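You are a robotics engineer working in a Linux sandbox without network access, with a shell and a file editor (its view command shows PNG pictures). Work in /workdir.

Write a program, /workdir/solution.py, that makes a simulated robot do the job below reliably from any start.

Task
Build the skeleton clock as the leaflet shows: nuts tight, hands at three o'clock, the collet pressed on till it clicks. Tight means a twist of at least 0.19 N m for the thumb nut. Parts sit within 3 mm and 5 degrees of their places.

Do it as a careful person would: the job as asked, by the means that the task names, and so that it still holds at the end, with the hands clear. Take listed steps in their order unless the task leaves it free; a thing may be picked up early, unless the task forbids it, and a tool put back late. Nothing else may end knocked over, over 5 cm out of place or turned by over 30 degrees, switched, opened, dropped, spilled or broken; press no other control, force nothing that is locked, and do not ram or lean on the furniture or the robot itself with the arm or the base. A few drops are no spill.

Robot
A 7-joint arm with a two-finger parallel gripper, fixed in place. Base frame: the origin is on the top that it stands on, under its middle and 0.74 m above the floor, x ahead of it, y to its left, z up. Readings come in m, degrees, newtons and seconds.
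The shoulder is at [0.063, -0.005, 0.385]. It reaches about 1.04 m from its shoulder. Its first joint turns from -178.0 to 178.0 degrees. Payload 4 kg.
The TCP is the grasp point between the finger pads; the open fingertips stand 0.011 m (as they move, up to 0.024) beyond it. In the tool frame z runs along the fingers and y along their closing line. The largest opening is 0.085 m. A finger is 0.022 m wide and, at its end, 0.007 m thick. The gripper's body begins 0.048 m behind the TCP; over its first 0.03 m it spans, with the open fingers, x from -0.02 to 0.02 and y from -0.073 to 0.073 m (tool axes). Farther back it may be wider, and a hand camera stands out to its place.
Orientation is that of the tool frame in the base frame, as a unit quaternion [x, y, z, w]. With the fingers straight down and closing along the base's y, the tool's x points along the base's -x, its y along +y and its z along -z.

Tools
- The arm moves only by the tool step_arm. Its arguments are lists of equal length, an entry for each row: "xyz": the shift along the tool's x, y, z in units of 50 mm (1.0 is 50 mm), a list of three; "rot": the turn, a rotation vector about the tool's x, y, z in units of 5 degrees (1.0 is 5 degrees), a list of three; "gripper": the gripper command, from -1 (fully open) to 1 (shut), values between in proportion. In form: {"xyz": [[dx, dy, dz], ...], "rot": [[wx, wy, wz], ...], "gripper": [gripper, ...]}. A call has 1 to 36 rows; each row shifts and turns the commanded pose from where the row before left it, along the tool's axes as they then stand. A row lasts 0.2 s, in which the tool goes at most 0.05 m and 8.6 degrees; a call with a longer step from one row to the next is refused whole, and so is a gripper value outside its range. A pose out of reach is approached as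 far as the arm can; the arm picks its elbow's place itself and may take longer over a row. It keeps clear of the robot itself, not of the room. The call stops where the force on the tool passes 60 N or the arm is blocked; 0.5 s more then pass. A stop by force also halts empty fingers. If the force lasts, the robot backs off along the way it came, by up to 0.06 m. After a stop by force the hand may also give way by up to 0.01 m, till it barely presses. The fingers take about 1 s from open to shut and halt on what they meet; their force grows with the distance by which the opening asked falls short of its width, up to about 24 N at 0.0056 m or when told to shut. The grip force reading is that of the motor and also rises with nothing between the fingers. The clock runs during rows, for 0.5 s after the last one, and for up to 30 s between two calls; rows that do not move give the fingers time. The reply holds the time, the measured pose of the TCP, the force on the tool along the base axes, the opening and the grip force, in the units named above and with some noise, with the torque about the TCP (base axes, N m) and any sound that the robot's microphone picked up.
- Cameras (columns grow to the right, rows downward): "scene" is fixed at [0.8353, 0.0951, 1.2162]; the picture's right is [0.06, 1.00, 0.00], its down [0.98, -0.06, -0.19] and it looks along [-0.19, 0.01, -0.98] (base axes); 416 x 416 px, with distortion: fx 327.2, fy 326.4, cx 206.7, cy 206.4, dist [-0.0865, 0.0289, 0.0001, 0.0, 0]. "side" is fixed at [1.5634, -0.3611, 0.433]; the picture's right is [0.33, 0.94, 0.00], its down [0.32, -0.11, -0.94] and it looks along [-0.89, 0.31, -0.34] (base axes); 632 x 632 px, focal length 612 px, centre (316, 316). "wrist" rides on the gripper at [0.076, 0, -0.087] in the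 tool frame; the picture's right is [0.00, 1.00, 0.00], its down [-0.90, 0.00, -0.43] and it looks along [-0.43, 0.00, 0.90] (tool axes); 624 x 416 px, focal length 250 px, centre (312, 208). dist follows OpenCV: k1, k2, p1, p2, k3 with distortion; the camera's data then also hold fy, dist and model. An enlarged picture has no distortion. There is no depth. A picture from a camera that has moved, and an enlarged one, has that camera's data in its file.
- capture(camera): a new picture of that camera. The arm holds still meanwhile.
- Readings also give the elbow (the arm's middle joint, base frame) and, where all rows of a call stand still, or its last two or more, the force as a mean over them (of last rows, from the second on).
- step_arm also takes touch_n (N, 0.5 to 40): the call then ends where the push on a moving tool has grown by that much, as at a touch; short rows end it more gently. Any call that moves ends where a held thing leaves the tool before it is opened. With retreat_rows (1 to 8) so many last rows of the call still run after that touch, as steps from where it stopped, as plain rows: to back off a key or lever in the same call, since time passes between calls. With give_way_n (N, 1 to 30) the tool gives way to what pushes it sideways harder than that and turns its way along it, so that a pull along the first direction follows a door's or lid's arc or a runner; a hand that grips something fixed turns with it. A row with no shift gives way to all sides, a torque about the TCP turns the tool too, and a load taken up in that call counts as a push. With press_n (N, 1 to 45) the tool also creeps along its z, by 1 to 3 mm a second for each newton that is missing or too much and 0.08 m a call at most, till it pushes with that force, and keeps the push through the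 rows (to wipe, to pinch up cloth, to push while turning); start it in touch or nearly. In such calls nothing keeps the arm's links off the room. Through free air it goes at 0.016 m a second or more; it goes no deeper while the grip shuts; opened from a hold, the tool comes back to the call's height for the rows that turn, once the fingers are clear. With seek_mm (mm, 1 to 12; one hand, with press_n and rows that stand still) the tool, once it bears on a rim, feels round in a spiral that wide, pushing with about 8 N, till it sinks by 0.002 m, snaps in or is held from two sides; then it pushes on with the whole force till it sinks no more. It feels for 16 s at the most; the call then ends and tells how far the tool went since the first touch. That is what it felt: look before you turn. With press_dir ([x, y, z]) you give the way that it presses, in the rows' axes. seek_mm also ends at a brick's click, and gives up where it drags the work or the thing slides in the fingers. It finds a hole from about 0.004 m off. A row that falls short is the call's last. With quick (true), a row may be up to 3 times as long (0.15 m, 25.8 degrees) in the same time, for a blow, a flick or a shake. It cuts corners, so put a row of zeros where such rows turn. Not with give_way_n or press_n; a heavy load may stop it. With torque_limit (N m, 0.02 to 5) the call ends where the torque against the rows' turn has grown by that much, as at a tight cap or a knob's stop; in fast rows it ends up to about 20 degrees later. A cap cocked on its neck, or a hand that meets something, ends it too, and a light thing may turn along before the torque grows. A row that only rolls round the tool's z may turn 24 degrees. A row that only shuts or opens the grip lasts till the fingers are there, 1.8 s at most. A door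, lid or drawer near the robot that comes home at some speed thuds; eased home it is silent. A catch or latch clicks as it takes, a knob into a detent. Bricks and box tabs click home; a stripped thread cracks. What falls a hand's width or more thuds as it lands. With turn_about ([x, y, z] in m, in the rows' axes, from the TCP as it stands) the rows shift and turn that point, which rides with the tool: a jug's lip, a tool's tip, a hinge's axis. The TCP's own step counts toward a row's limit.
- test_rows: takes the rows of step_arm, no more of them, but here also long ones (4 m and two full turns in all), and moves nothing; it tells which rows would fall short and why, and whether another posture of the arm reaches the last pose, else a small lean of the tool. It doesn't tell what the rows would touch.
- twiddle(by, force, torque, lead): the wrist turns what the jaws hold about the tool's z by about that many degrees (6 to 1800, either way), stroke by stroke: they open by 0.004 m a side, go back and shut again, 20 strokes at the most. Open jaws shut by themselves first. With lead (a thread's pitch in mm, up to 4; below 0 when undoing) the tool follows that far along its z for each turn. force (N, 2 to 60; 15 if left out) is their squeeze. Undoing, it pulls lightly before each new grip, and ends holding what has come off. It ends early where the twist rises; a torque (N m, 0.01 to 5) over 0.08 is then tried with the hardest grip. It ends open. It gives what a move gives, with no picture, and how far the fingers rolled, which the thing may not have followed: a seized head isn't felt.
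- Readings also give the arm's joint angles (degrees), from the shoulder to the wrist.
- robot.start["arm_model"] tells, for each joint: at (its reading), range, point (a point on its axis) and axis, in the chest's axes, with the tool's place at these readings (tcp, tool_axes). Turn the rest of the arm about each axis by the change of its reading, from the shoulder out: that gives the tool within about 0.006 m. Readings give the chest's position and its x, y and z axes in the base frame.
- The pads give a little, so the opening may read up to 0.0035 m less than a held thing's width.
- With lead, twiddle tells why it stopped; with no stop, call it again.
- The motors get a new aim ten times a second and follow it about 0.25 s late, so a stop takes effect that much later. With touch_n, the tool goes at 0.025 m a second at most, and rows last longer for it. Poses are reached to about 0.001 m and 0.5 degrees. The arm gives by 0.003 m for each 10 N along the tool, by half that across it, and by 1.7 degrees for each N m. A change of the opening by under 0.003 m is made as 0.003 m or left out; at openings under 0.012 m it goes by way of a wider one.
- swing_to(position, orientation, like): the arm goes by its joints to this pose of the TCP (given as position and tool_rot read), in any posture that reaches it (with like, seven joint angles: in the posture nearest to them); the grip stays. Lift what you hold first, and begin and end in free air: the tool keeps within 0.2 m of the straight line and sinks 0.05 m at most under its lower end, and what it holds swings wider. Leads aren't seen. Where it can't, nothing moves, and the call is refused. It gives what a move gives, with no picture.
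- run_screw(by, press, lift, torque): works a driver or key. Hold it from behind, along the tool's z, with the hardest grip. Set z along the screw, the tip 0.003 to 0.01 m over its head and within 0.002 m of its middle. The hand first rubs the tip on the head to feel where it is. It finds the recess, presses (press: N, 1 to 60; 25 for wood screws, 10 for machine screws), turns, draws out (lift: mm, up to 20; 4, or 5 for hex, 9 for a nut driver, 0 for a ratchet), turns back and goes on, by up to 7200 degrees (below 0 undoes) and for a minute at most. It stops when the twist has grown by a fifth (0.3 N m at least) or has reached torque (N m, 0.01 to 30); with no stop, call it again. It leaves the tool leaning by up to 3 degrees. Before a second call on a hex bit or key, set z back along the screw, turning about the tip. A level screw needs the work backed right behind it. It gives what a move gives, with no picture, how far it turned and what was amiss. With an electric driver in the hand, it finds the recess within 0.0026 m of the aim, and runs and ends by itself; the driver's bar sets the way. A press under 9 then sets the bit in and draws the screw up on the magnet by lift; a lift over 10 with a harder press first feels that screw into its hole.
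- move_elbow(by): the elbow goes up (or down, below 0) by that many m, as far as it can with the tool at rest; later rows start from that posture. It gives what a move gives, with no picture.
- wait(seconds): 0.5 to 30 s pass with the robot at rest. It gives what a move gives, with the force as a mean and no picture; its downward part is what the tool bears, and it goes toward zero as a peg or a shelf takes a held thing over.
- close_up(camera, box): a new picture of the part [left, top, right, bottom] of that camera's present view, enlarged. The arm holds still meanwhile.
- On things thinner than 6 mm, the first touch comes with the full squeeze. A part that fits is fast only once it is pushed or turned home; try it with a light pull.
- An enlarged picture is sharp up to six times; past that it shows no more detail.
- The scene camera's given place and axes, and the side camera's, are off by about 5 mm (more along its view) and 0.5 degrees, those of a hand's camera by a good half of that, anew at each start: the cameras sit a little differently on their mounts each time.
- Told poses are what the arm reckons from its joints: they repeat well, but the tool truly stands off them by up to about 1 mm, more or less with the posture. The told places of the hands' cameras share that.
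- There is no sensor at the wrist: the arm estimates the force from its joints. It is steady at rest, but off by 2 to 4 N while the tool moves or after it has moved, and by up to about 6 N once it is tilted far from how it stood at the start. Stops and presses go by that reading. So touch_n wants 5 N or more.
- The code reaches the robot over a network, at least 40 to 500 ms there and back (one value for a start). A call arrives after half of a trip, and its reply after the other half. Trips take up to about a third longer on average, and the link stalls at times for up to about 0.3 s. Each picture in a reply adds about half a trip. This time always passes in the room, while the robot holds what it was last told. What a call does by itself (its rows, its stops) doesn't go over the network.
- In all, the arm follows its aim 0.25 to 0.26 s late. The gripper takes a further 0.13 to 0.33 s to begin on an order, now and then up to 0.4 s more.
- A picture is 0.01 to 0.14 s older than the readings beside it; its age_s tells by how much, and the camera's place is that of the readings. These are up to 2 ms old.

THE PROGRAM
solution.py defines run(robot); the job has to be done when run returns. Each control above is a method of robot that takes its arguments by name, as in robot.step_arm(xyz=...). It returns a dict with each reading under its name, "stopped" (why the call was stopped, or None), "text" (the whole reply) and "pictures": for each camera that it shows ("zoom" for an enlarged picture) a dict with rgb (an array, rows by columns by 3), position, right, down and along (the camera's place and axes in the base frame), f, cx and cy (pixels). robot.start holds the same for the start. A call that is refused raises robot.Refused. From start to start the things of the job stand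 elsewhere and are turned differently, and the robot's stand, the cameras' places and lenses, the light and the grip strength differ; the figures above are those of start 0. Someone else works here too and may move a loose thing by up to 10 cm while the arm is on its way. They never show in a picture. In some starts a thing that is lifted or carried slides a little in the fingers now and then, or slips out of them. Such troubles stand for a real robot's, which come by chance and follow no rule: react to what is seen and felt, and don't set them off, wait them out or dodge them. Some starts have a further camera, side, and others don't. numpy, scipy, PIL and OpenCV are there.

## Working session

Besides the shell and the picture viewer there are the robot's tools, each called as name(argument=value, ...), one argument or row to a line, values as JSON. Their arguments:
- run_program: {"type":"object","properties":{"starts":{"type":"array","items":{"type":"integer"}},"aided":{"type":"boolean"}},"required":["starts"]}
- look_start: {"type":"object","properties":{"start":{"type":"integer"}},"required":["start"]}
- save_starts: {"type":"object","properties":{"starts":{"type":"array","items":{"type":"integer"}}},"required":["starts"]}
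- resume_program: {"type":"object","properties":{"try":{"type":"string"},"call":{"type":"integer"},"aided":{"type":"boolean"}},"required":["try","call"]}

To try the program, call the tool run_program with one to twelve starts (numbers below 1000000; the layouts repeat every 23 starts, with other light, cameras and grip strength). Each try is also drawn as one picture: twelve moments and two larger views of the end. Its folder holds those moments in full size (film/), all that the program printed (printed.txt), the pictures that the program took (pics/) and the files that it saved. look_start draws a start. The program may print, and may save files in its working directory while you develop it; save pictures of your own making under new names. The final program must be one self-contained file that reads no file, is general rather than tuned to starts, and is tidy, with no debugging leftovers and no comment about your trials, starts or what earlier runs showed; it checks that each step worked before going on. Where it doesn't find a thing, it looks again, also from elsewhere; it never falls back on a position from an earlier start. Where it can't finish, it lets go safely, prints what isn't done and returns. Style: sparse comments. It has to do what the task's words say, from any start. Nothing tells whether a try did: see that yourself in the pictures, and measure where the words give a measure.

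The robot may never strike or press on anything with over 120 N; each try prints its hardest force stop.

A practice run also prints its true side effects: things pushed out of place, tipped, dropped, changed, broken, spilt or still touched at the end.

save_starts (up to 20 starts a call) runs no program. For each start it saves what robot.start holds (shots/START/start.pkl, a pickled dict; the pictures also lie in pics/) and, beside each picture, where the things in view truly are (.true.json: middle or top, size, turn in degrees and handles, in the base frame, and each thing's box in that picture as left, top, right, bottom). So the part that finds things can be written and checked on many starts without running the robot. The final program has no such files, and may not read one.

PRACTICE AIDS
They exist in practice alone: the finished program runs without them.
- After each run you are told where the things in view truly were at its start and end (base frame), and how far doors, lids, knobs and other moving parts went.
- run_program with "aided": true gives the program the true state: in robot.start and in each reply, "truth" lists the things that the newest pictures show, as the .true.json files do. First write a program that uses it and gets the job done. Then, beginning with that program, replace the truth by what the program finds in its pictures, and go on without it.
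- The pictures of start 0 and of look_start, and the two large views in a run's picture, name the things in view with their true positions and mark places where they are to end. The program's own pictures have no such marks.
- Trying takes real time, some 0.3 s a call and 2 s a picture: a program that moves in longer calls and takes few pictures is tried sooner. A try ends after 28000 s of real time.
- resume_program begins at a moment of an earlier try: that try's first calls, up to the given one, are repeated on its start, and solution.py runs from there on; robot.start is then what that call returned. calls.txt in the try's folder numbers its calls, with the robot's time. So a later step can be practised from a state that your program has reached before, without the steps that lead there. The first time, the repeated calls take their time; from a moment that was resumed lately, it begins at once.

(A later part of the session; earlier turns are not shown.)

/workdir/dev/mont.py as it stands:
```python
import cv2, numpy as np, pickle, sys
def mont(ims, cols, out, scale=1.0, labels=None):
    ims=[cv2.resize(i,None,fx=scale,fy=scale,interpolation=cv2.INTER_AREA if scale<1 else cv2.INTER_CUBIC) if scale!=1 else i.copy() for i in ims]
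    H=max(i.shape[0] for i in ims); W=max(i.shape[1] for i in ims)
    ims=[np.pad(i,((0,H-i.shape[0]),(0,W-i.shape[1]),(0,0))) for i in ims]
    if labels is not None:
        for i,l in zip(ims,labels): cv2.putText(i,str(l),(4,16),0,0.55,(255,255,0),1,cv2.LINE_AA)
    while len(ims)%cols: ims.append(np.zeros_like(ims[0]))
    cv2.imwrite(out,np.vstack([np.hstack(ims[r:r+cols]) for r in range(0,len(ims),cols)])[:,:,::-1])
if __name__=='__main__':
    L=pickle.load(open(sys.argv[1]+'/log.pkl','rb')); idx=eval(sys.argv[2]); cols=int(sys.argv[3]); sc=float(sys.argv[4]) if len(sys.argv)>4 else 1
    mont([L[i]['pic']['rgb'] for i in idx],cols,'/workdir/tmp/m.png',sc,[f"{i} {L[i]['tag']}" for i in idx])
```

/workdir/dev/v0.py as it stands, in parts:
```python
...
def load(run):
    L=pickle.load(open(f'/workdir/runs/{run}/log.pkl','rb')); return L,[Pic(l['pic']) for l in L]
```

run_program(
  starts=[1,13,14],
)

```text
start 1: the program ran to its end; ended at 24 s after 20 calls; force stops 0; side effects: none; picture: runs/009_start1/film.png
truly, at the start (base frame, m): slate clock back middle [0.526, -0.082, 0.054], turned -127.0 degrees; clock pillar middle [0.193, -0.105, 0.024], turned 7.0 degrees; clock pillar middle [0.351, -0.113, 0.033], turned -127.0 degrees; clock pillar middle [0.294, -0.059, 0.033], turned -130.0 degrees; clock pillar middle [0.443, -0.24, 0.033], turned 42.0 degrees; spring barrel middle [0.594, 0.167, 0.033], turned 47.0 degrees; large copper gear middle [0.645, 0.085, 0.033], turned 114.0 degrees; small brass gear middle [0.721, 0.032, 0.033], turned 47.0 degrees; steel escape gear middle [0.76, -0.076, 0.015], turned -85.0 degrees; pallet anchor middle [0.785, 0.063, 0.033], turned 137.0 degrees; pierced clock plate middle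 [0.258, -0.255, 0.023], turned 45.0 degrees; clock bell middle [0.349, -0.391, 0.023], turned 45.0 degrees; chapter ring middle [0.713, 0.254, 0.015], turned 47.0 degrees; hour hand middle [0.872, 0.055, 0.005], turned 98.0 degrees; minute hand middle [0.857, 0.186, 0.014], turned 47.0 degrees; thumb nut middle [0.39, -0.237, 0.015], turned -135.0 degrees
truly, at the end (base frame, m): slate clock back middle [0.526, -0.082, 0.054], turned -127.0 degrees; clock pillar middle [0.193, -0.105, 0.024], turned 7.0 degrees; clock pillar middle [0.351, -0.113, 0.033], turned -127.0 degrees; clock pillar middle [0.294, -0.059, 0.033], turned -130.0 degrees; clock pillar middle [0.443, -0.24, 0.033], turned 42.0 degrees; spring barrel middle [0.594, 0.167, 0.033], turned 47.0 degrees; large copper gear middle [0.645, 0.085, 0.033], turned 114.0 degrees; small brass gear middle [0.721, 0.032, 0.033], turned 47.0 degrees; steel escape gear middle [0.76, -0.076, 0.015], turned -85.0 degrees; pallet anchor middle [0.785, 0.063, 0.033], turned 137.0 degrees; pierced clock plate middle [0.258, -0.255, 0.023], turned 45.0 degrees; clock bell middle [0.349, -0.391, 0.023], turned 45.0 degrees; chapter ring middle [0.713, 0.254, 0.015], turned 47.0 degrees; hour hand middle [0.872, 0.055, 0.005], turned 98.0 degrees; minute hand middle [0.857, 0.186, 0.014], turned 47.0 degrees; thumb nut middle [0.39, -0.237, 0.015], turned -135.0 degrees
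start 0.0 [-9.0, 30.5, -45.2, 87.2, 22.3, 71.4, 140.7] [0.266, -0.04, 0.7501] None (array([0., 0., 0.]), array([0., 0., 0.])) None
roll 2.6 [52.8, 29.3, 52.2, 89.9, -24.3, 72.5, 42.3] [0.1931, 0.163, 0.749] [250.0, -150.0] (array([-0.2,  0. ,  0. ]), array([ 0.3251,  0.0211, -0.1459])) None
go 6.2 [-12.4, 35.4, 71.5, 90.8, -33.9, 79.0, 32.6] [0.3011, -0.0629, 0.7241] [230.0, -170.0] (array([-0.0094, -0.2816,  0.2   ]), array([ 0.2074,  0.1504, -0.0261])) None
go 9.7 [63.3, 30.7, 60.9, 90.7, -27.5, 75.3, 26.4] [0.1661, 0.1921, 0.744] [230.0, -170.0] (array([0.1615, 0.4218, 0.1   ]), array([-0.0496,  0.2237, -0.1785])) None
go 12.0 [21.7, 34.5, 69.6, 90.7, -32.8, 78.5, 31.4] [0.289, 0.0812, 0.7279] [230.0, -170.0] (array([ 0.1383, -0.5909,  0.2   ]), array([ 0.2856,  0.2989, -0.1687])) None
slow roll 15.4 [26.4, 47.6, 91.2, 91.1, -47.5, 90.2, -45.0] [0.3471, 0.1292, 0.6641] [140.0, -260.0] (array([ 0.3383, -0.1909,  0.3   ]), array([ 0.0939,  0.0657, -0.2038])) None
elbow 17.6 [11.6, 26.5, 47.8, 90.7, -20.3, 71.9, -70.5] [0.249, 0.0309, 0.759] None (array([ 0.4383, -0.0909,  0.3   ]), array([ 0.    ,  0.    , -0.1098])) None
roll 19.2 [-27.6, 22.7, -10.8, 89.0, 4.5, 68.8, -23.5] [0.1999, -0.0801, 0.773] [210.0, -250.0] (array([ 0.7383, -0.4909,  0.4   ]), array([-0.1079,  0.0387,  0.0921])) None
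elbow 20.1 [-27.6, 22.6, -10.7, 89.0, 4.3, 68.7, -23.5] [0.2, -0.0789, 0.774] None (array([ 0.7383, -0.0909,  0.6   ]), array([ 0.1078, -0.0387, -0.1236])) None
park 22.2 [-25.4, -8.6, -4.2, 106.0, -0.7, 82.3, 1.5] [0.001, 0.0219, 0.801] [50.0, -180.0] (array([0.1768, 0.105 , 0.8   ]), array([-0.0597, -0.3385,  0.077 ])) None
33.44357657432556 1798260815.2630298

start 13: the program ran to its end; ended at 28 s after 20 calls; force stops 0; side effects: none; picture: runs/009_start13/film.png
truly, at the start (base frame, m): slate clock back middle [0.515, -0.034, 0.054], turned 45.0 degrees; clock pillar middle [0.221, -0.086, 0.008], turned 46.0 degrees; clock pillar middle [0.412, -0.278, 0.033], turned 170.0 degrees; clock pillar middle [0.281, -0.088, 0.033], turned -145.0 degrees; clock pillar middle [0.317, -0.123, 0.033], turned -134.0 degrees; spring barrel middle [0.593, 0.164, 0.033], turned 45.0 degrees; large copper gear middle [0.66, 0.097, 0.033], turned 45.0 degrees; small brass gear middle [0.74, 0.009, 0.033], turned -156.0 degrees; steel escape gear middle [0.909, 0.253, 0.024], turned 61.0 degrees; pallet anchor middle [0.788, 0.145, 0.033], turned 118.0 degrees; pierced clock plate middle [0.258, -0.255, 0.023], turned 45.0 degrees; clock bell middle [0.641, -0.175, 0.014], turned 67.0 degrees; chapter ring middle [0.714, 0.248, 0.015], turned 45.0 degrees; hour hand middle [0.897, 0.077, 0.007], turned -143.0 degrees; minute hand middle [0.857, 0.176, 0.014], turned 45.0 degrees; thumb nut middle [0.39, -0.237, 0.015], turned -135.0 degrees
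truly, at the end (base frame, m): slate clock back middle [0.515, -0.034, 0.054], turned 45.0 degrees; clock pillar middle [0.221, -0.086, 0.008], turned 46.0 degrees; clock pillar middle [0.412, -0.278, 0.033], turned 170.0 degrees; clock pillar middle [0.281, -0.088, 0.033], turned -145.0 degrees; clock pillar middle [0.317, -0.123, 0.033], turned -134.0 degrees; spring barrel middle [0.593, 0.164, 0.033], turned 45.0 degrees; large copper gear middle [0.66, 0.097, 0.033], turned 45.0 degrees; small brass gear middle [0.74, 0.009, 0.033], turned -156.0 degrees; steel escape gear middle [0.909, 0.253, 0.024], turned 61.0 degrees; pallet anchor middle [0.788, 0.145, 0.033], turned 118.0 degrees; pierced clock plate middle [0.258, -0.255, 0.023], turned 45.0 degrees; clock bell middle [0.641, -0.175, 0.014], turned 67.0 degrees; chapter ring middle [0.714, 0.248, 0.015], turned 45.0 degrees; hour hand middle [0.897, 0.077, 0.007], turned -143.0 degrees; minute hand middle [0.857, 0.176, 0.014], turned 45.0 degrees; thumb nut middle [0.39, -0.237, 0.015], turned -135.0 degrees
start 0.0 [-0.9, 31.5, 36.5, 87.0, -19.6, 68.0, -139.2] [0.2831, -0.01, 0.742] None (array([0., 0., 0.]), array([0., 0., 0.])) None
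roll 2.3 [-59.3, 46.0, -68.3, 84.8, 43.4, 78.3, -52.1] [0.205, -0.262, 0.6812] [210.0, -250.0] (array([-0.1, -0.7,  0.5]), array([-0.2949, -0.135 ,  0.4126])) None
go 4.4 [-95.7, 41.0, -73.4, 88.1, 39.4, 80.7, -35.5] [0.0228, -0.269, 0.7069] [170.0, -230.0] (array([-0.4094,  0.1184,  0.3   ]), array([ 0.1017, -0.0529, -0.1807])) None
go 8.4 [-16.4, 42.7, -76.1, 87.9, 41.6, 82.2, -37.0] [0.3269, -0.0892, 0.6979] [170.0, -230.0] (array([ 0.4615, -1.3782, -0.2   ]), array([ 0.0871,  0.1367, -0.0419])) None
go 11.6 [-60.5, 40.8, -73.0, 88.0, 39.3, 80.5, -35.3] [0.1849, -0.2399, 0.7068] [170.0, -230.0] (array([0.4383, 0.7091, 0.1   ]), array([ 0.    ,  0.    , -0.0359])) None
slow roll 15.7 [-51.3, 30.0, -49.0, 88.2, 23.3, 72.6, -111.1] [0.183, -0.1661, 0.7519] [80.0, -320.0] (array([ 0.1383, -0.2909,  0.3   ]), array([ 0.0938,  0.0657, -0.1098])) None
elbow 17.3 [-41.0, 25.4, -31.1, 88.6, 13.7, 69.9, -102.4] [0.1901, -0.1209, 0.7659] None (array([ 0.2383, -0.0909, -0.3   ]), array([-0.0657,  0.0939,  0.0497])) None
roll 19.6 [-56.1, 33.8, -59.4, 88.3, 30.0, 75.0, -14.2] [0.1811, -0.1949, 0.7371] [190.0, -220.0] (array([-0.0617, -0.2909, -0.1   ]), array([-0.2363, -0.0991,  0.2615])) None
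elbow 22.0 [-31.1, 23.0, -16.0, 89.2, 6.8, 68.6, 6.3] [0.197, -0.0889, 0.7728] None (array([-0.0617, -0.0909, -0.1   ]), array([-0.2362, -0.0991,  0.0328])) None
park 24.3 [-29.1, -8.6, -7.4, 106.1, -0.9, 82.1, 2.0] [0.0021, 0.026, 0.801] [20.0, -180.0] (array([-0.3232,  0.305 , -0.3   ]), array([-0.2655, -0.1859,  0.077 ])) None
34.97535157203674 1798260814.958883

start 14: the program ran to its end; ended at 25 s after 20 calls; force stops 0; side effects: none; picture: runs/009_start14/film.png
truly, at the start (base frame, m): slate clock back middle [0.514, -0.035, 0.054], turned 35.0 degrees; clock pillar middle [0.164, -0.083, 0.024], turned 171.0 degrees; clock pillar middle [0.323, -0.146, 0.033], turned 29.0 degrees; clock pillar middle [0.306, -0.082, 0.033], turned 22.0 degrees; clock pillar middle [0.286, -0.154, 0.033], turned -73.0 degrees; spring barrel middle [0.593, 0.164, 0.033], turned 45.0 degrees; large copper gear middle [0.66, 0.097, 0.033], turned 45.0 degrees; small brass gear middle [0.716, 0.026, 0.033], turned 45.0 degrees; steel escape gear middle [0.718, -0.101, 0.024], turned -147.0 degrees; pallet anchor middle [0.781, 0.122, 0.033], turned -121.0 degrees; pierced clock plate middle [0.257, -0.26, 0.023], turned 45.0 degrees; clock bell middle [0.346, -0.396, 0.023], turned 45.0 degrees; chapter ring middle [0.722, 0.298, 0.015], turned 101.0 degrees; hour hand middle [0.942, 0.098, 0.005], turned 43.0 degrees; minute hand middle [0.857, 0.176, 0.014], turned 45.0 degrees; thumb nut middle [0.388, -0.242, 0.015], turned -135.0 degrees
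truly, at the end (base frame, m): slate clock back middle [0.514, -0.035, 0.054], turned 35.0 degrees; clock pillar middle [0.164, -0.083, 0.024], turned 171.0 degrees; clock pillar middle [0.323, -0.146, 0.033], turned 29.0 degrees; clock pillar middle [0.306, -0.082, 0.033], turned 22.0 degrees; clock pillar middle [0.286, -0.154, 0.033], turned -73.0 degrees; spring barrel middle [0.593, 0.164, 0.033], turned 45.0 degrees; large copper gear middle [0.66, 0.097, 0.033], turned 45.0 degrees; small brass gear middle [0.716, 0.026, 0.033], turned 45.0 degrees; steel escape gear middle [0.718, -0.101, 0.024], turned -147.0 degrees; pallet anchor middle [0.781, 0.122, 0.033], turned -121.0 degrees; pierced clock plate middle [0.257, -0.26, 0.023], turned 45.0 degrees; clock bell middle [0.346, -0.396, 0.023], turned 45.0 degrees; chapter ring middle [0.722, 0.298, 0.015], turned 101.0 degrees; hour hand middle [0.942, 0.098, 0.005], turned 43.0 degrees; minute hand middle [0.857, 0.176, 0.014], turned 45.0 degrees; thumb nut middle [0.388, -0.242, 0.015], turned -135.0 degrees
start 0.0 [-13.3, 28.2, 26.1, 82.1, -12.5, 72.7, -139.7] [0.255, -0.0522, 0.7539] None (array([0., 0., 0.]), array([0., 0., 0.])) None
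roll 2.5 [-66.5, 49.2, -78.6, 80.0, 48.0, 88.0, -49.0] [0.1749, -0.293, 0.6651] [160.0, -240.0] (array([ 0.1, -0.9, -0.3]), array([-0.0398, -0.2222, -0.0804])) None
go 4.2 [-97.1, 47.3, -82.9, 87.7, 46.7, 86.3, -41.2] [0.0111, -0.3009, 0.6749] [160.0, -230.0] (array([ 0.0906, -0.5816, -0.4   ]), array([ 0.2033, -0.1058,  0.2301])) None
go 7.4 [-16.6, 46.3, -81.4, 87.6, 45.8, 85.8, -40.5] [0.344, -0.096, 0.68] [160.0, -230.0] (array([ 0.0615,  0.3218, -0.1   ]), array([-0.2733,  0.1741,  0.2937])) None
go 9.7 [-62.1, 45.5, -80.6, 88.0, 44.9, 84.6, -39.6] [0.189, -0.266, 0.6839] [160.0, -230.0] (array([-0.2617, -0.8909, -0.2   ]), array([ 0.1129, -0.0199,  0.3028])) None
slow roll 13.0 [-55.5, 33.3, -58.0, 88.2, 29.0, 74.7, -116.2] [0.1808, -0.191, 0.7401] [70.0, -320.0] (array([0.4383, 0.3091, 0.3   ]), array([-0.0938, -0.0657, -0.1098])) None
elbow 15.7 [-22.3, 22.1, -3.1, 89.5, 1.3, 68.3, -91.0] [0.204, -0.0651, 0.775] None (array([0.2383, 0.2091, 0.    ]), array([-0.0939, -0.0657,  0.0497])) None
roll 17.7 [-60.6, 40.5, -72.7, 88.1, 39.0, 80.2, -33.7] [0.183, -0.2391, 0.709] [170.0, -230.0] (array([-0.1617, -0.4909,  0.3   ]), array([ 0.0941, -0.132 , -0.    ])) None
elbow 20.6 [-28.6, 22.7, -12.1, 89.2, 4.9, 68.5, -3.4] [0.199, -0.0821, 0.774] None (array([0.3383, 0.0091, 0.    ]), array([ 0.0941, -0.1319, -0.1131])) None
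park 22.3 [-32.9, -8.5, -10.3, 106.0, -1.5, 82.2, 3.2] [0.004, 0.03, 0.8009] [30.0, -180.0] (array([-0.4232, -0.295 , -0.5   ]), array([-0.0398, -0.2258,  0.3028])) None
28.695180416107178 1798260817.558204
```

```bash
cd /workdir && python3 - <<'EOF'
import sys; sys.path[:0]=['dev']
from mont import *
ims=[];lab=[]
for s,idx in ((1,(4,5,6)),(13,(1,2,8)),(14,(2,3,10))):
    L=pickle.load(open(f'runs/009_start{s}/log.pkl','rb'))
    for i in idx: ims.append(cv2.resize(L[i]['pic']['rgb'],(540,540),interpolation=cv2.INTER_CUBIC)); lab.append(f'{s}:{i}')
mont(ims,3,'tmp/m.png',1,lab)
EOF
```

```text
(no output)
```

View /workdir/tmp/m.png

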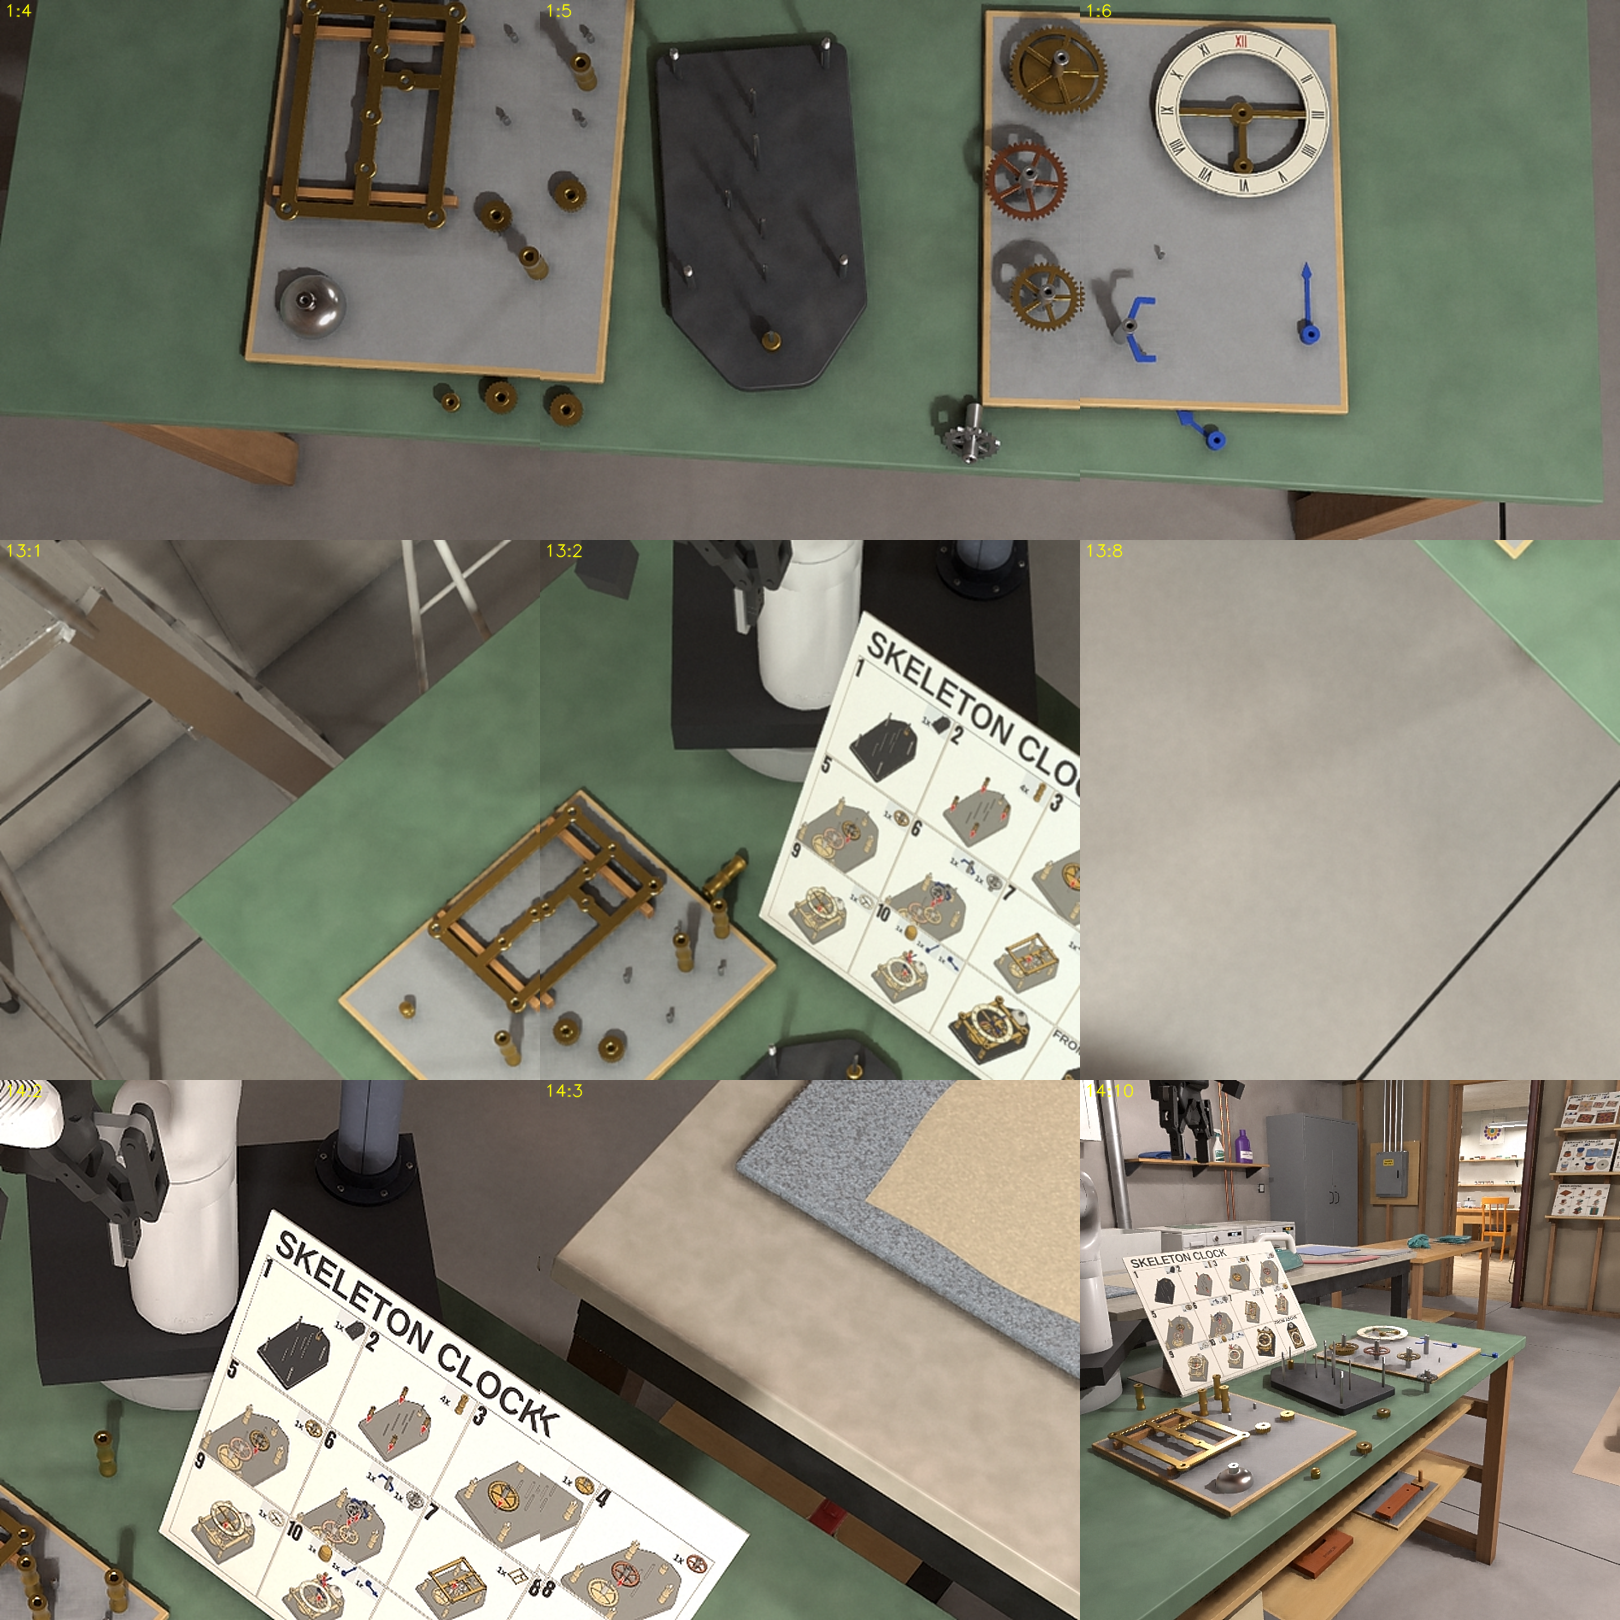

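```bash
cd /workdir; ls; ls dev runs tmp; cat dev/base0.py; cat dev/v0.py
```

```text
dev
pics
runs
shots
solution.py
start0
tmp
dev:
base0.py
m1.py
m2.py
m3.py
m4.py
m5.py
mont.py
v0.py

runs:
003_start10
004_start10
005_start10
006_start0
007_start10
008_start1
008_start11
008_start13
008_start14
009_start1
009_start13
009_start14

tmp:
a.png
all_scene0.png
all_scene1.png
all_side0.png
all_side1.png
b.png
c006.pkl
c007.pkl
m.png
m1.png
truth.py
import numpy as np, pickle, time
from scipy.spatial.transform import Rotation as Rot
np.set_printoptions(precision=4, suppress=True, linewidth=160)
def Rz(a): return Rot.from_euler('z', a, degrees=True).as_matrix()
def Ry(a): return Rot.from_euler('y', a, degrees=True).as_matrix()
def Rx(a): return Rot.from_euler('x', a, degrees=True).as_matrix()
def down(yaw, tilt=0.0):
    return Rz(yaw) @ np.diag([-1., 1, -1]) @ Ry(tilt)
class Arm:
    def __init__(s, robot):
        s.r = robot; s.g = -1.0; s.note(robot.start); s.log=[]; s.cp, s.cR = s.p.copy(), s.R.copy()
    def note(s, o):
        if 'position' in o:
            s.o = o; s.p = np.array(o['position']); s.R = Rot.from_quat(o['tool_rot']).as_matrix()
        return o
    def rows(s, p, R, step=0.04, turn=7.0, frm=None):
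        p0, R0 = s.cp, s.cR
        w = Rot.from_matrix(R0.T @ R).as_rotvec(degrees=True)
        n = int(max(1, np.ceil(np.linalg.norm(p - p0) / step), np.ceil(np.linalg.norm(w) / turn)))
        xyz, rot, Rc = [], [], R0
        for i in range(n):
            xyz.append((Rc.T @ (p - p0) / n / 0.05).tolist()); rot.append((w / n / 5).tolist())
            Rc = Rc @ Rot.from_rotvec(w / n, degrees=True).as_matrix()
        return xyz, rot
    def go(s, p, R=None, step=0.04, turn=7.0, **kw):
        R = s.cR if R is None else R
        xyz, rot = s.rows(np.array(p, float), R, step, turn)
        for i in range(0, len(xyz), 36):
            o = s.note(s.r.step_arm(xyz=xyz[i:i+36], rot=rot[i:i+36], gripper=[s.g] * len(xyz[i:i+36]), **kw))
        s.cp, s.cR = np.array(p, float), R
        if o['stopped'] or np.linalg.norm(s.p - p) > 0.004: print('SHORT', o['stopped'], s.err(p, R), o['joint angles']); s.cp, s.cR = s.p.copy(), s.R.copy()
        return o
    def grip(s, g, n=1):
        s.g = g
        return s.note(s.r.step_arm(xyz=[[0,0,0]]*n, rot=[[0,0,0]]*n, gripper=[g]*n))
    def err(s, p, R):
        return (s.p - p) * 1000, Rot.from_matrix(s.R @ R.T).as_rotvec(degrees=True)
    def shot(s, tag, P=None, z=1.0):
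        if P is None: pic = s.r.capture(camera='wrist')['pictures']['wrist']
        else:
            c = s.p + s.R @ [0.076, 0, -0.087]
            M = s.R @ np.array([[0, 1, 0], [-0.9026, 0, -0.4305], [-0.4305, 0, 0.9026]]).T
            q = M.T @ (np.array(P) - c); u, v = 312 + 250.5 * q[0] / q[2], 208 + 250.5 * q[1] / q[2]
            w, h = 312 / z, 208 / z
            u, v = np.clip(u, w, 624 - w), np.clip(v, h, 416 - h)
            pic = s.r.close_up(camera='wrist', box=[int(u - w), int(v - h), int(u + w), int(v + h)])['pictures']['zoom']
        s.log.append(dict(tag=tag, pic=pic, p=s.p, R=s.R, q=s.o['joint angles'], w=s.o['grip_width']))
        return pic
    def view(s, tag, P, yaw, ang, h, z, tilt=0):
        R = down(yaw, tilt); P = np.array(P, float)
        c = P + [0, 0, h] - Rz(yaw) @ [h * np.tan(np.radians(ang)), 0, 0]
        s.go(c - R @ [0.076, 0, -0.087], R); s.r.wait(seconds=0.5)
        return s.shot(tag, P, z)
    def save(s): pickle.dump(s.log, open('log.pkl', 'wb'))
def find(robot, name):
    return [t for t in robot.start['truth'] if t['name'] == name]
import numpy as np, cv2, pickle
from scipy.spatial.transform import Rotation as Rot
np.set_printoptions(precision=3, suppress=True, linewidth=160)
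MM=1e-3
def pose(R=None,p=(0,0,0)):
    T=np.eye(4); T[:3,3]=p
    if R is not None: T[:3,:3]=R
    return T
def Rz(a): return Rot.from_euler('z', a, degrees=True).as_matrix()
def rv(w): return Rot.from_rotvec(w).as_matrix()
inv=np.linalg.inv
def ap(T,P): return P@T[:3,:3].T+T[:3,3]
MOUNT=pose(np.array([[0, 1, 0], [-0.9028, 0, -0.43], [-0.43, 0, 0.9028]]).T,(0.0762,0,-0.0865))
class Shape:
    def __init__(s): s.P=[];s.T=[];s.W=[];s.cyl=[];s.pr=[]
    def ring(s,r,z,at=(0,0),n=36):
        a=(np.arange(n)+.5)*2*np.pi/n
        s.P+=list(np.c_[at[0]+r*np.cos(a),at[1]+r*np.sin(a),np.full(n,z)]*MM); s.T+=list(np.c_[-np.sin(a),np.cos(a),0*a])
    def seg(s,a,b,n):
        a,b=np.array(a,float),np.array(b,float)
        s.P+=list((a+(b-a)*((np.arange(n)+.7)/(n+.4))[:,None])*MM); s.T+=[(b-a)/np.linalg.norm(b-a)]*n
    def wall(s,r0,z0,r1,z1,at=(0,0),n=8):
        for t in (np.arange(n)+.5)/n: s.W.append((at[0]*MM,at[1]*MM,(z0+t*(z1-z0))*MM,(r0+t*(r1-r0))*MM,(r1-r0)/(z1-z0)))
    def solid(s,ro,z0,z1,ri=-1,at=(0,0)): s.cyl.append(np.array([at[0],at[1],ri,ro,z0,z1])*MM)
    def slab(s,poly,z0,z1,n=6,skip=(),bottom=True):
        poly=np.array(poly,float); e=np.roll(poly,-1,0)-poly
        if np.sum(poly[:,0]*e[:,1]-poly[:,1]*e[:,0])<0: sg=-1
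        else: sg=1
        N=sg*np.c_[e[:,1],-e[:,0]]/np.linalg.norm(e,axis=1)[:,None]
        s.pr.append((N,np.sum(N*poly,1)*MM,z0*MM,z1*MM))
        for i in range(len(poly)):
            if i in skip: continue
            k=n[i] if hasattr(n,'__len__') else n
            for z in ((z0,z1) if bottom else (z1,)): s.seg((*poly[i],z),(*(poly[i]+e[i]),z),k)
    def done(s):
        s.P=np.array(s.P).reshape(-1,3);s.T=np.array(s.T).reshape(-1,3);s.W=np.array(s.W).reshape(-1,5); return s
    def edges(s,C):
        W=s.W; d=C[:2]-W[:,:2]; rho=np.hypot(*d.T); c=(W[:,3]+W[:,4]*(C[2]-W[:,2]))/rho
        ok=np.tile(np.abs(c)<0.97,2); h=np.arccos(np.clip(c,-1,1)); a0=np.arctan2(d[:,1],d[:,0]); a=np.r_[a0+h,a0-h]; W=np.r_[W,W]
        P=np.c_[W[:,0]+W[:,3]*np.cos(a),W[:,1]+W[:,3]*np.sin(a),W[:,2]]; T=np.cross(np.c_[np.cos(a),np.sin(a),-W[:,4]],P-C); T/=np.linalg.norm(T,axis=1)[:,None]+1e-12
        return np.r_[s.P,P],np.r_[s.T,T],np.r_[np.ones(len(s.P),bool),ok]
    def hides(s,P,C,e=0.12*MM):
        D=C-P; D[np.abs(D)<1e-9]=1e-9; hid=np.zeros(len(P),bool)
        def zs(z0,z1):
            a,b=(z0+e-P[:,2])/D[:,2],(z1-e-P[:,2])/D[:,2]
            return np.maximum(np.minimum(a,b),0),np.minimum(np.maximum(a,b),1)
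        for x,y,ri,ro,z0,z1 in s.cyl:
            lo,hi=zs(z0,z1); Q=P[:,:2]-(x,y); A=(D[:,:2]**2).sum(1); B=(Q*D[:,:2]).sum(1); Cc=(Q**2).sum(1)
            disc=B*B-A*(Cc-(ro-e)**2); sq=np.sqrt(np.maximum(disc,0)); lo=np.maximum(lo,(-B-sq)/A); hi=np.minimum(hi,(-B+sq)/A)
            h=(disc>0)&(lo<hi)
            if ri>0: h&=np.maximum(A*lo*lo+2*B*lo,A*hi*hi+2*B*hi)+Cc>(ri+e)**2
            hid|=h
            if s.flush: hid|=(Cc<(ro-e)**2)&(Cc>(max(ri,0)+s.flush)**2)&(P[:,2]>z0-e)&(P[:,2]<z1+e)
        for N,d,z0,z1 in s.pr:
            lo,hi=zs(z0,z1); den=D[:,:2]@N.T; den[np.abs(den)<1e-12]=1e-12; num=d-e-P[:,:2]@N.T; t=num/den
            lo=np.maximum(lo,np.where(den<0,t,-9).max(1)); hi=np.minimum(hi,np.where(den>0,t,9).min(1)); hid|=lo<hi
            if s.flush: hid|=(num>0).all(1)&(P[:,2]>z0-e)&(P[:,2]<z1+e)
        return hid
    flush=0
class Pic:
    def __init__(s,raw):
        s.rgb=raw['rgb']; s.f,s.cx,s.cy=raw['f'],raw['cx']-.5,raw['cy']-.5
        U,_,V=np.linalg.svd(np.array([raw['right'],raw['down'],raw['along']]).T); s.told=pose(U@V,raw['position']); s.T=s.told
        s.im=cv2.GaussianBlur(np.sqrt(s.rgb.astype(np.float32)+10)*16,(0,0),0.8)
    def proj(s,P):
        q=ap(inv(s.T),P); return q[:,:2]/q[:,2:]*s.f+(s.cx,s.cy),q[:,2]
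    def ray(s,u,v): return s.T[:3,:3]@[(u-s.cx)/s.f,(v-s.cy)/s.f,1]
    def onz(s,u,v,z):
        d=s.ray(u,v); return s.T[:3,3]+d*(z-s.T[2,3])/d[2]
    def points(s,sh,T):
        C=ap(inv(T),s.T[:3,3]); P,Tn,ok=sh.edges(C); ok=ok&~sh.hides(P,C)
        X=ap(T,P); uv,z=s.proj(X); t=s.proj(X+1e-4*Tn@T[:3,:3].T)[0]-uv; l=np.linalg.norm(t,axis=1)+1e-12
        ok&=(z>0.02)&(uv>4).all(1)&(uv[:,0]<s.rgb.shape[1]-5)&(uv[:,1]<s.rgb.shape[0]-5)&(l>0.25e-4*s.f/z)
        return X,uv,np.c_[-t[:,1],t[:,0]]/l[:,None],z,ok
    def search(s,uv,n,sig):
        L=int(np.ceil(3*sig))+2; k=np.arange(-L,L+1); t=np.c_[n[:,1],-n[:,0]]
        acc=0
        for j in (-2,0,2):
            g=(uv[:,None]+k[None,:,None]*n[:,None]+j*t[:,None]).astype(np.float32)
            acc=acc+cv2.remap(s.im,g[...,0],g[...,1],cv2.INTER_LINEAR,borderMode=cv2.BORDER_REPLICATE)/3
        d=(acc[:,2:]-acc[:,:-2])/2; m=d.mean(2,keepdims=True); G=np.sqrt(m[...,0]**2+((d-m)**2).sum(2)*1.5); k=k[1:-1]
        a,b,c=G[:,:-2],G[:,1:-1],G[:,2:]; pk=(b>=a)&(b>c); pos=k[1:-1]+np.where(pk,0.5*(a-c)/np.minimum(a-2*b+c,-1e-6),0)
        st=b*b/(b*b+2.0**2); w=pk*st*np.exp(-.5*(pos/sig)**2); i=w.argmax(1); r=np.arange(len(uv))
        return pos[r,i],w[r,i]
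    def field(s):
        if not hasattr(s,'F'):
            gx=cv2.Sobel(s.im,-1,1,0,scale=1/8); gy=cv2.Sobel(s.im,-1,0,1,scale=1/8)
            def dot(a,b):
                ma,mb=a.mean(2),b.mean(2); return ma*mb+1.5*((a*b).sum(2)-3*ma*mb)
            xx,yy,xy=dot(gx,gx),dot(gy,gy),dot(gx,gy)
            s.F=cv2.GaussianBlur(np.dstack([xx-yy,2*xy])/(xx+yy+9)[...,None],(0,0),1.2)
        return s.F
    def shift(s,sh,T,R):
        X,uv,n,z,ok=s.points(sh,T); F=np.pad(s.field(),((R,R),(R,R),(0,0))); acc=np.zeros((2*R+1,2*R+1),np.float32)
        for (u,v),(a,b) in zip(np.round(uv[ok]).astype(int),n[ok]): acc+=F[v:v+2*R+1,u:u+2*R+1]@np.float32([a*a-b*b,2*a*b])
        v,u=np.unravel_index(acc.argmax(),acc.shape); return np.array([u-R,v-R]),acc.max()/max(ok.sum(),1)
def draw(pic,items,zoom=1):
    im=cv2.resize(pic.rgb,None,fx=zoom,fy=zoom,interpolation=cv2.INTER_CUBIC)
    im=(255*(im/255.)**0.7).astype(np.uint8)
    for sh,T in items:
        X,uv,n,z,ok=pic.points(sh,T)
        for p,q in zip((uv[ok]+.5)*zoom-.5,n[ok]):
            t=np.array([q[1],-q[0]])*1.5; cv2.line(im,tuple(((p-t)*16).astype(int)),tuple(((p+t)*16).astype(int)),(255,0,255),1,cv2.LINE_AA,4)
    return im
def rectify(pic,T,z,x0,x1,y0,y1,px,grid=10):
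    xs=np.arange(x0,x1,1/px); ys=np.arange(y1,y0,-1/px); X,Y=np.meshgrid(xs,ys)
    uv,_=pic.proj(ap(T,np.c_[X.ravel(),Y.ravel(),np.full(X.size,z)]*MM)); uv=uv.reshape(*X.shape,2).astype(np.float32)
    im=cv2.remap(pic.rgb,uv[...,0],uv[...,1],cv2.INTER_CUBIC); im=(255*(im/255.)**0.7).astype(np.uint8); o=im.copy()
    for g in range(-300,300,grid):
        if x0<g<x1: u=int(round((g-x0)*px)); cv2.line(o,(u,0),(u,9999),(0,255,255),1); cv2.putText(im,str(g),(u+2,im.shape[0]-4),0,0.4,(255,255,0),1,cv2.LINE_AA)
        if y0<g<y1: v=int(round((y1-g)*px)); cv2.line(o,(0,v),(9999,v),(0,255,255),1); cv2.putText(im,str(g),(2,v-2),0,0.4,(255,255,0),1,cv2.LINE_AA)
    return cv2.addWeighted(im,0.7,o,0.3,0)
def bundle(build,par,free,objs,obs,cam,sigs=(8,5,3,2,1.3,1,1),camfree=True,viewsd=(0.3*MM,0.0005),verbose=True):
    """build(par)->{name:Shape}; objs {key:[name,T,sd6]}; obs [(Pic,[keys])]; cam 4x4 correction"""
    keys=list(objs); nv=len(obs); o0=len(free); c0=o0+6*len(keys); v0=c0+6; N=v0+6*nv
    dv=np.zeros((nv,6)); acc=np.zeros(N)
    for sig in sigs:
      for it in range(2 if sig>0 else 1):
        S=build(par); dS=[build({**par,k:par[k]+0.01}) for k in free]; H=np.zeros((N,N)); b=np.zeros(N); rs=[]
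        for vi,(pic,ks) in enumerate(obs):
            pic.T=pic.told@cam@pose(rv(dv[vi,3:]),dv[vi,:3]); M=pic.T[:3,:3]; C=pic.T[:3,3]
            for k in ks:
                name,T,sd=objs[k]; X,uv,n,z,ok=pic.points(S[name],T)
                if not ok.any(): continue
                X,uv,n,z=X[ok],uv[ok],n[ok],z[ok]; r,w=pic.search(uv,n,abs(sig))
                if sig<0: d,sc=pic.shift(S[name],T,-sig); r=n@d; w=np.full(len(r),sc*sig*sig/25.)
                g=np.c_[n*pic.f,-(n*(uv-(pic.cx,pic.cy))).sum(1)]/z[:,None]@M.T
                J=np.zeros((len(X),N)); Cl=ap(inv(T),C)
                for j,d in enumerate(dS): J[:,j]=((ap(T,d[name].edges(Cl)[0][ok])-X)*g).sum(1)/0.01
                i=o0+6*keys.index(k); J[:,i:i+6]=np.c_[g,np.cross(X-T[:3,3],g)]
                J[:,c0:c0+6]=J[:,v0+6*vi:v0+6*vi+6]=-np.c_[g@M,np.cross(X-C,g)@M]
                w=w/(sig*sig)/4; H+=J.T@(J*w[:,None]); b+=J.T@(w*r); rs+=list(w*sig*sig*4)
        sd=np.r_[np.full(o0,3.0),np.concatenate([objs[k][2] for k in keys]),[3*MM]*3+[0.006]*3 if camfree else [1e-7]*6,np.tile([viewsd[0]]*3+[viewsd[1]]*3,nv)]
        A=H*sd[:,None]*sd+np.eye(N); x=np.linalg.solve(A,b*sd-acc/sd)*sd; acc+=x
        for j,k in enumerate(free): par[k]+=x[j]
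        for j,k in enumerate(keys):
            T=objs[k][1]; d=x[o0+6*j:o0+6*j+6]; objs[k][1]=pose(rv(d[3:])@T[:3,:3],T[:3,3]+d[:3])
        cam=cam@pose(rv(x[c0+3:c0+6]),x[c0:c0+3]); dv+=x[v0:].reshape(nv,6)
    for vi,(pic,ks) in enumerate(obs): pic.T=pic.told@cam@pose(rv(dv[vi,3:]),dv[vi,:3])
    if verbose:
        err=np.sqrt(np.diag(inv(A)))*sd
        print('fit',np.mean(rs).round(3),' '.join(f'{k}={par[k]:.2f}({err[j]:.2f})' for j,k in enumerate(free)))
        print('cam',cam[:3,3]*1000,Rot.from_matrix(cam[:3,:3]).as_rotvec(degrees=True),'view rms',np.sqrt((dv**2).mean(0))*[1e3,1e3,1e3,57,57,57])
    return cam
FLAT=np.array([3e-3,3e-3,1e-4,1e-6,1e-6,0.05])
def load(run):
    L=pickle.load(open(f'/workdir/runs/{run}/log.pkl','rb')); return L,[Pic(l['pic']) for l in L]
```

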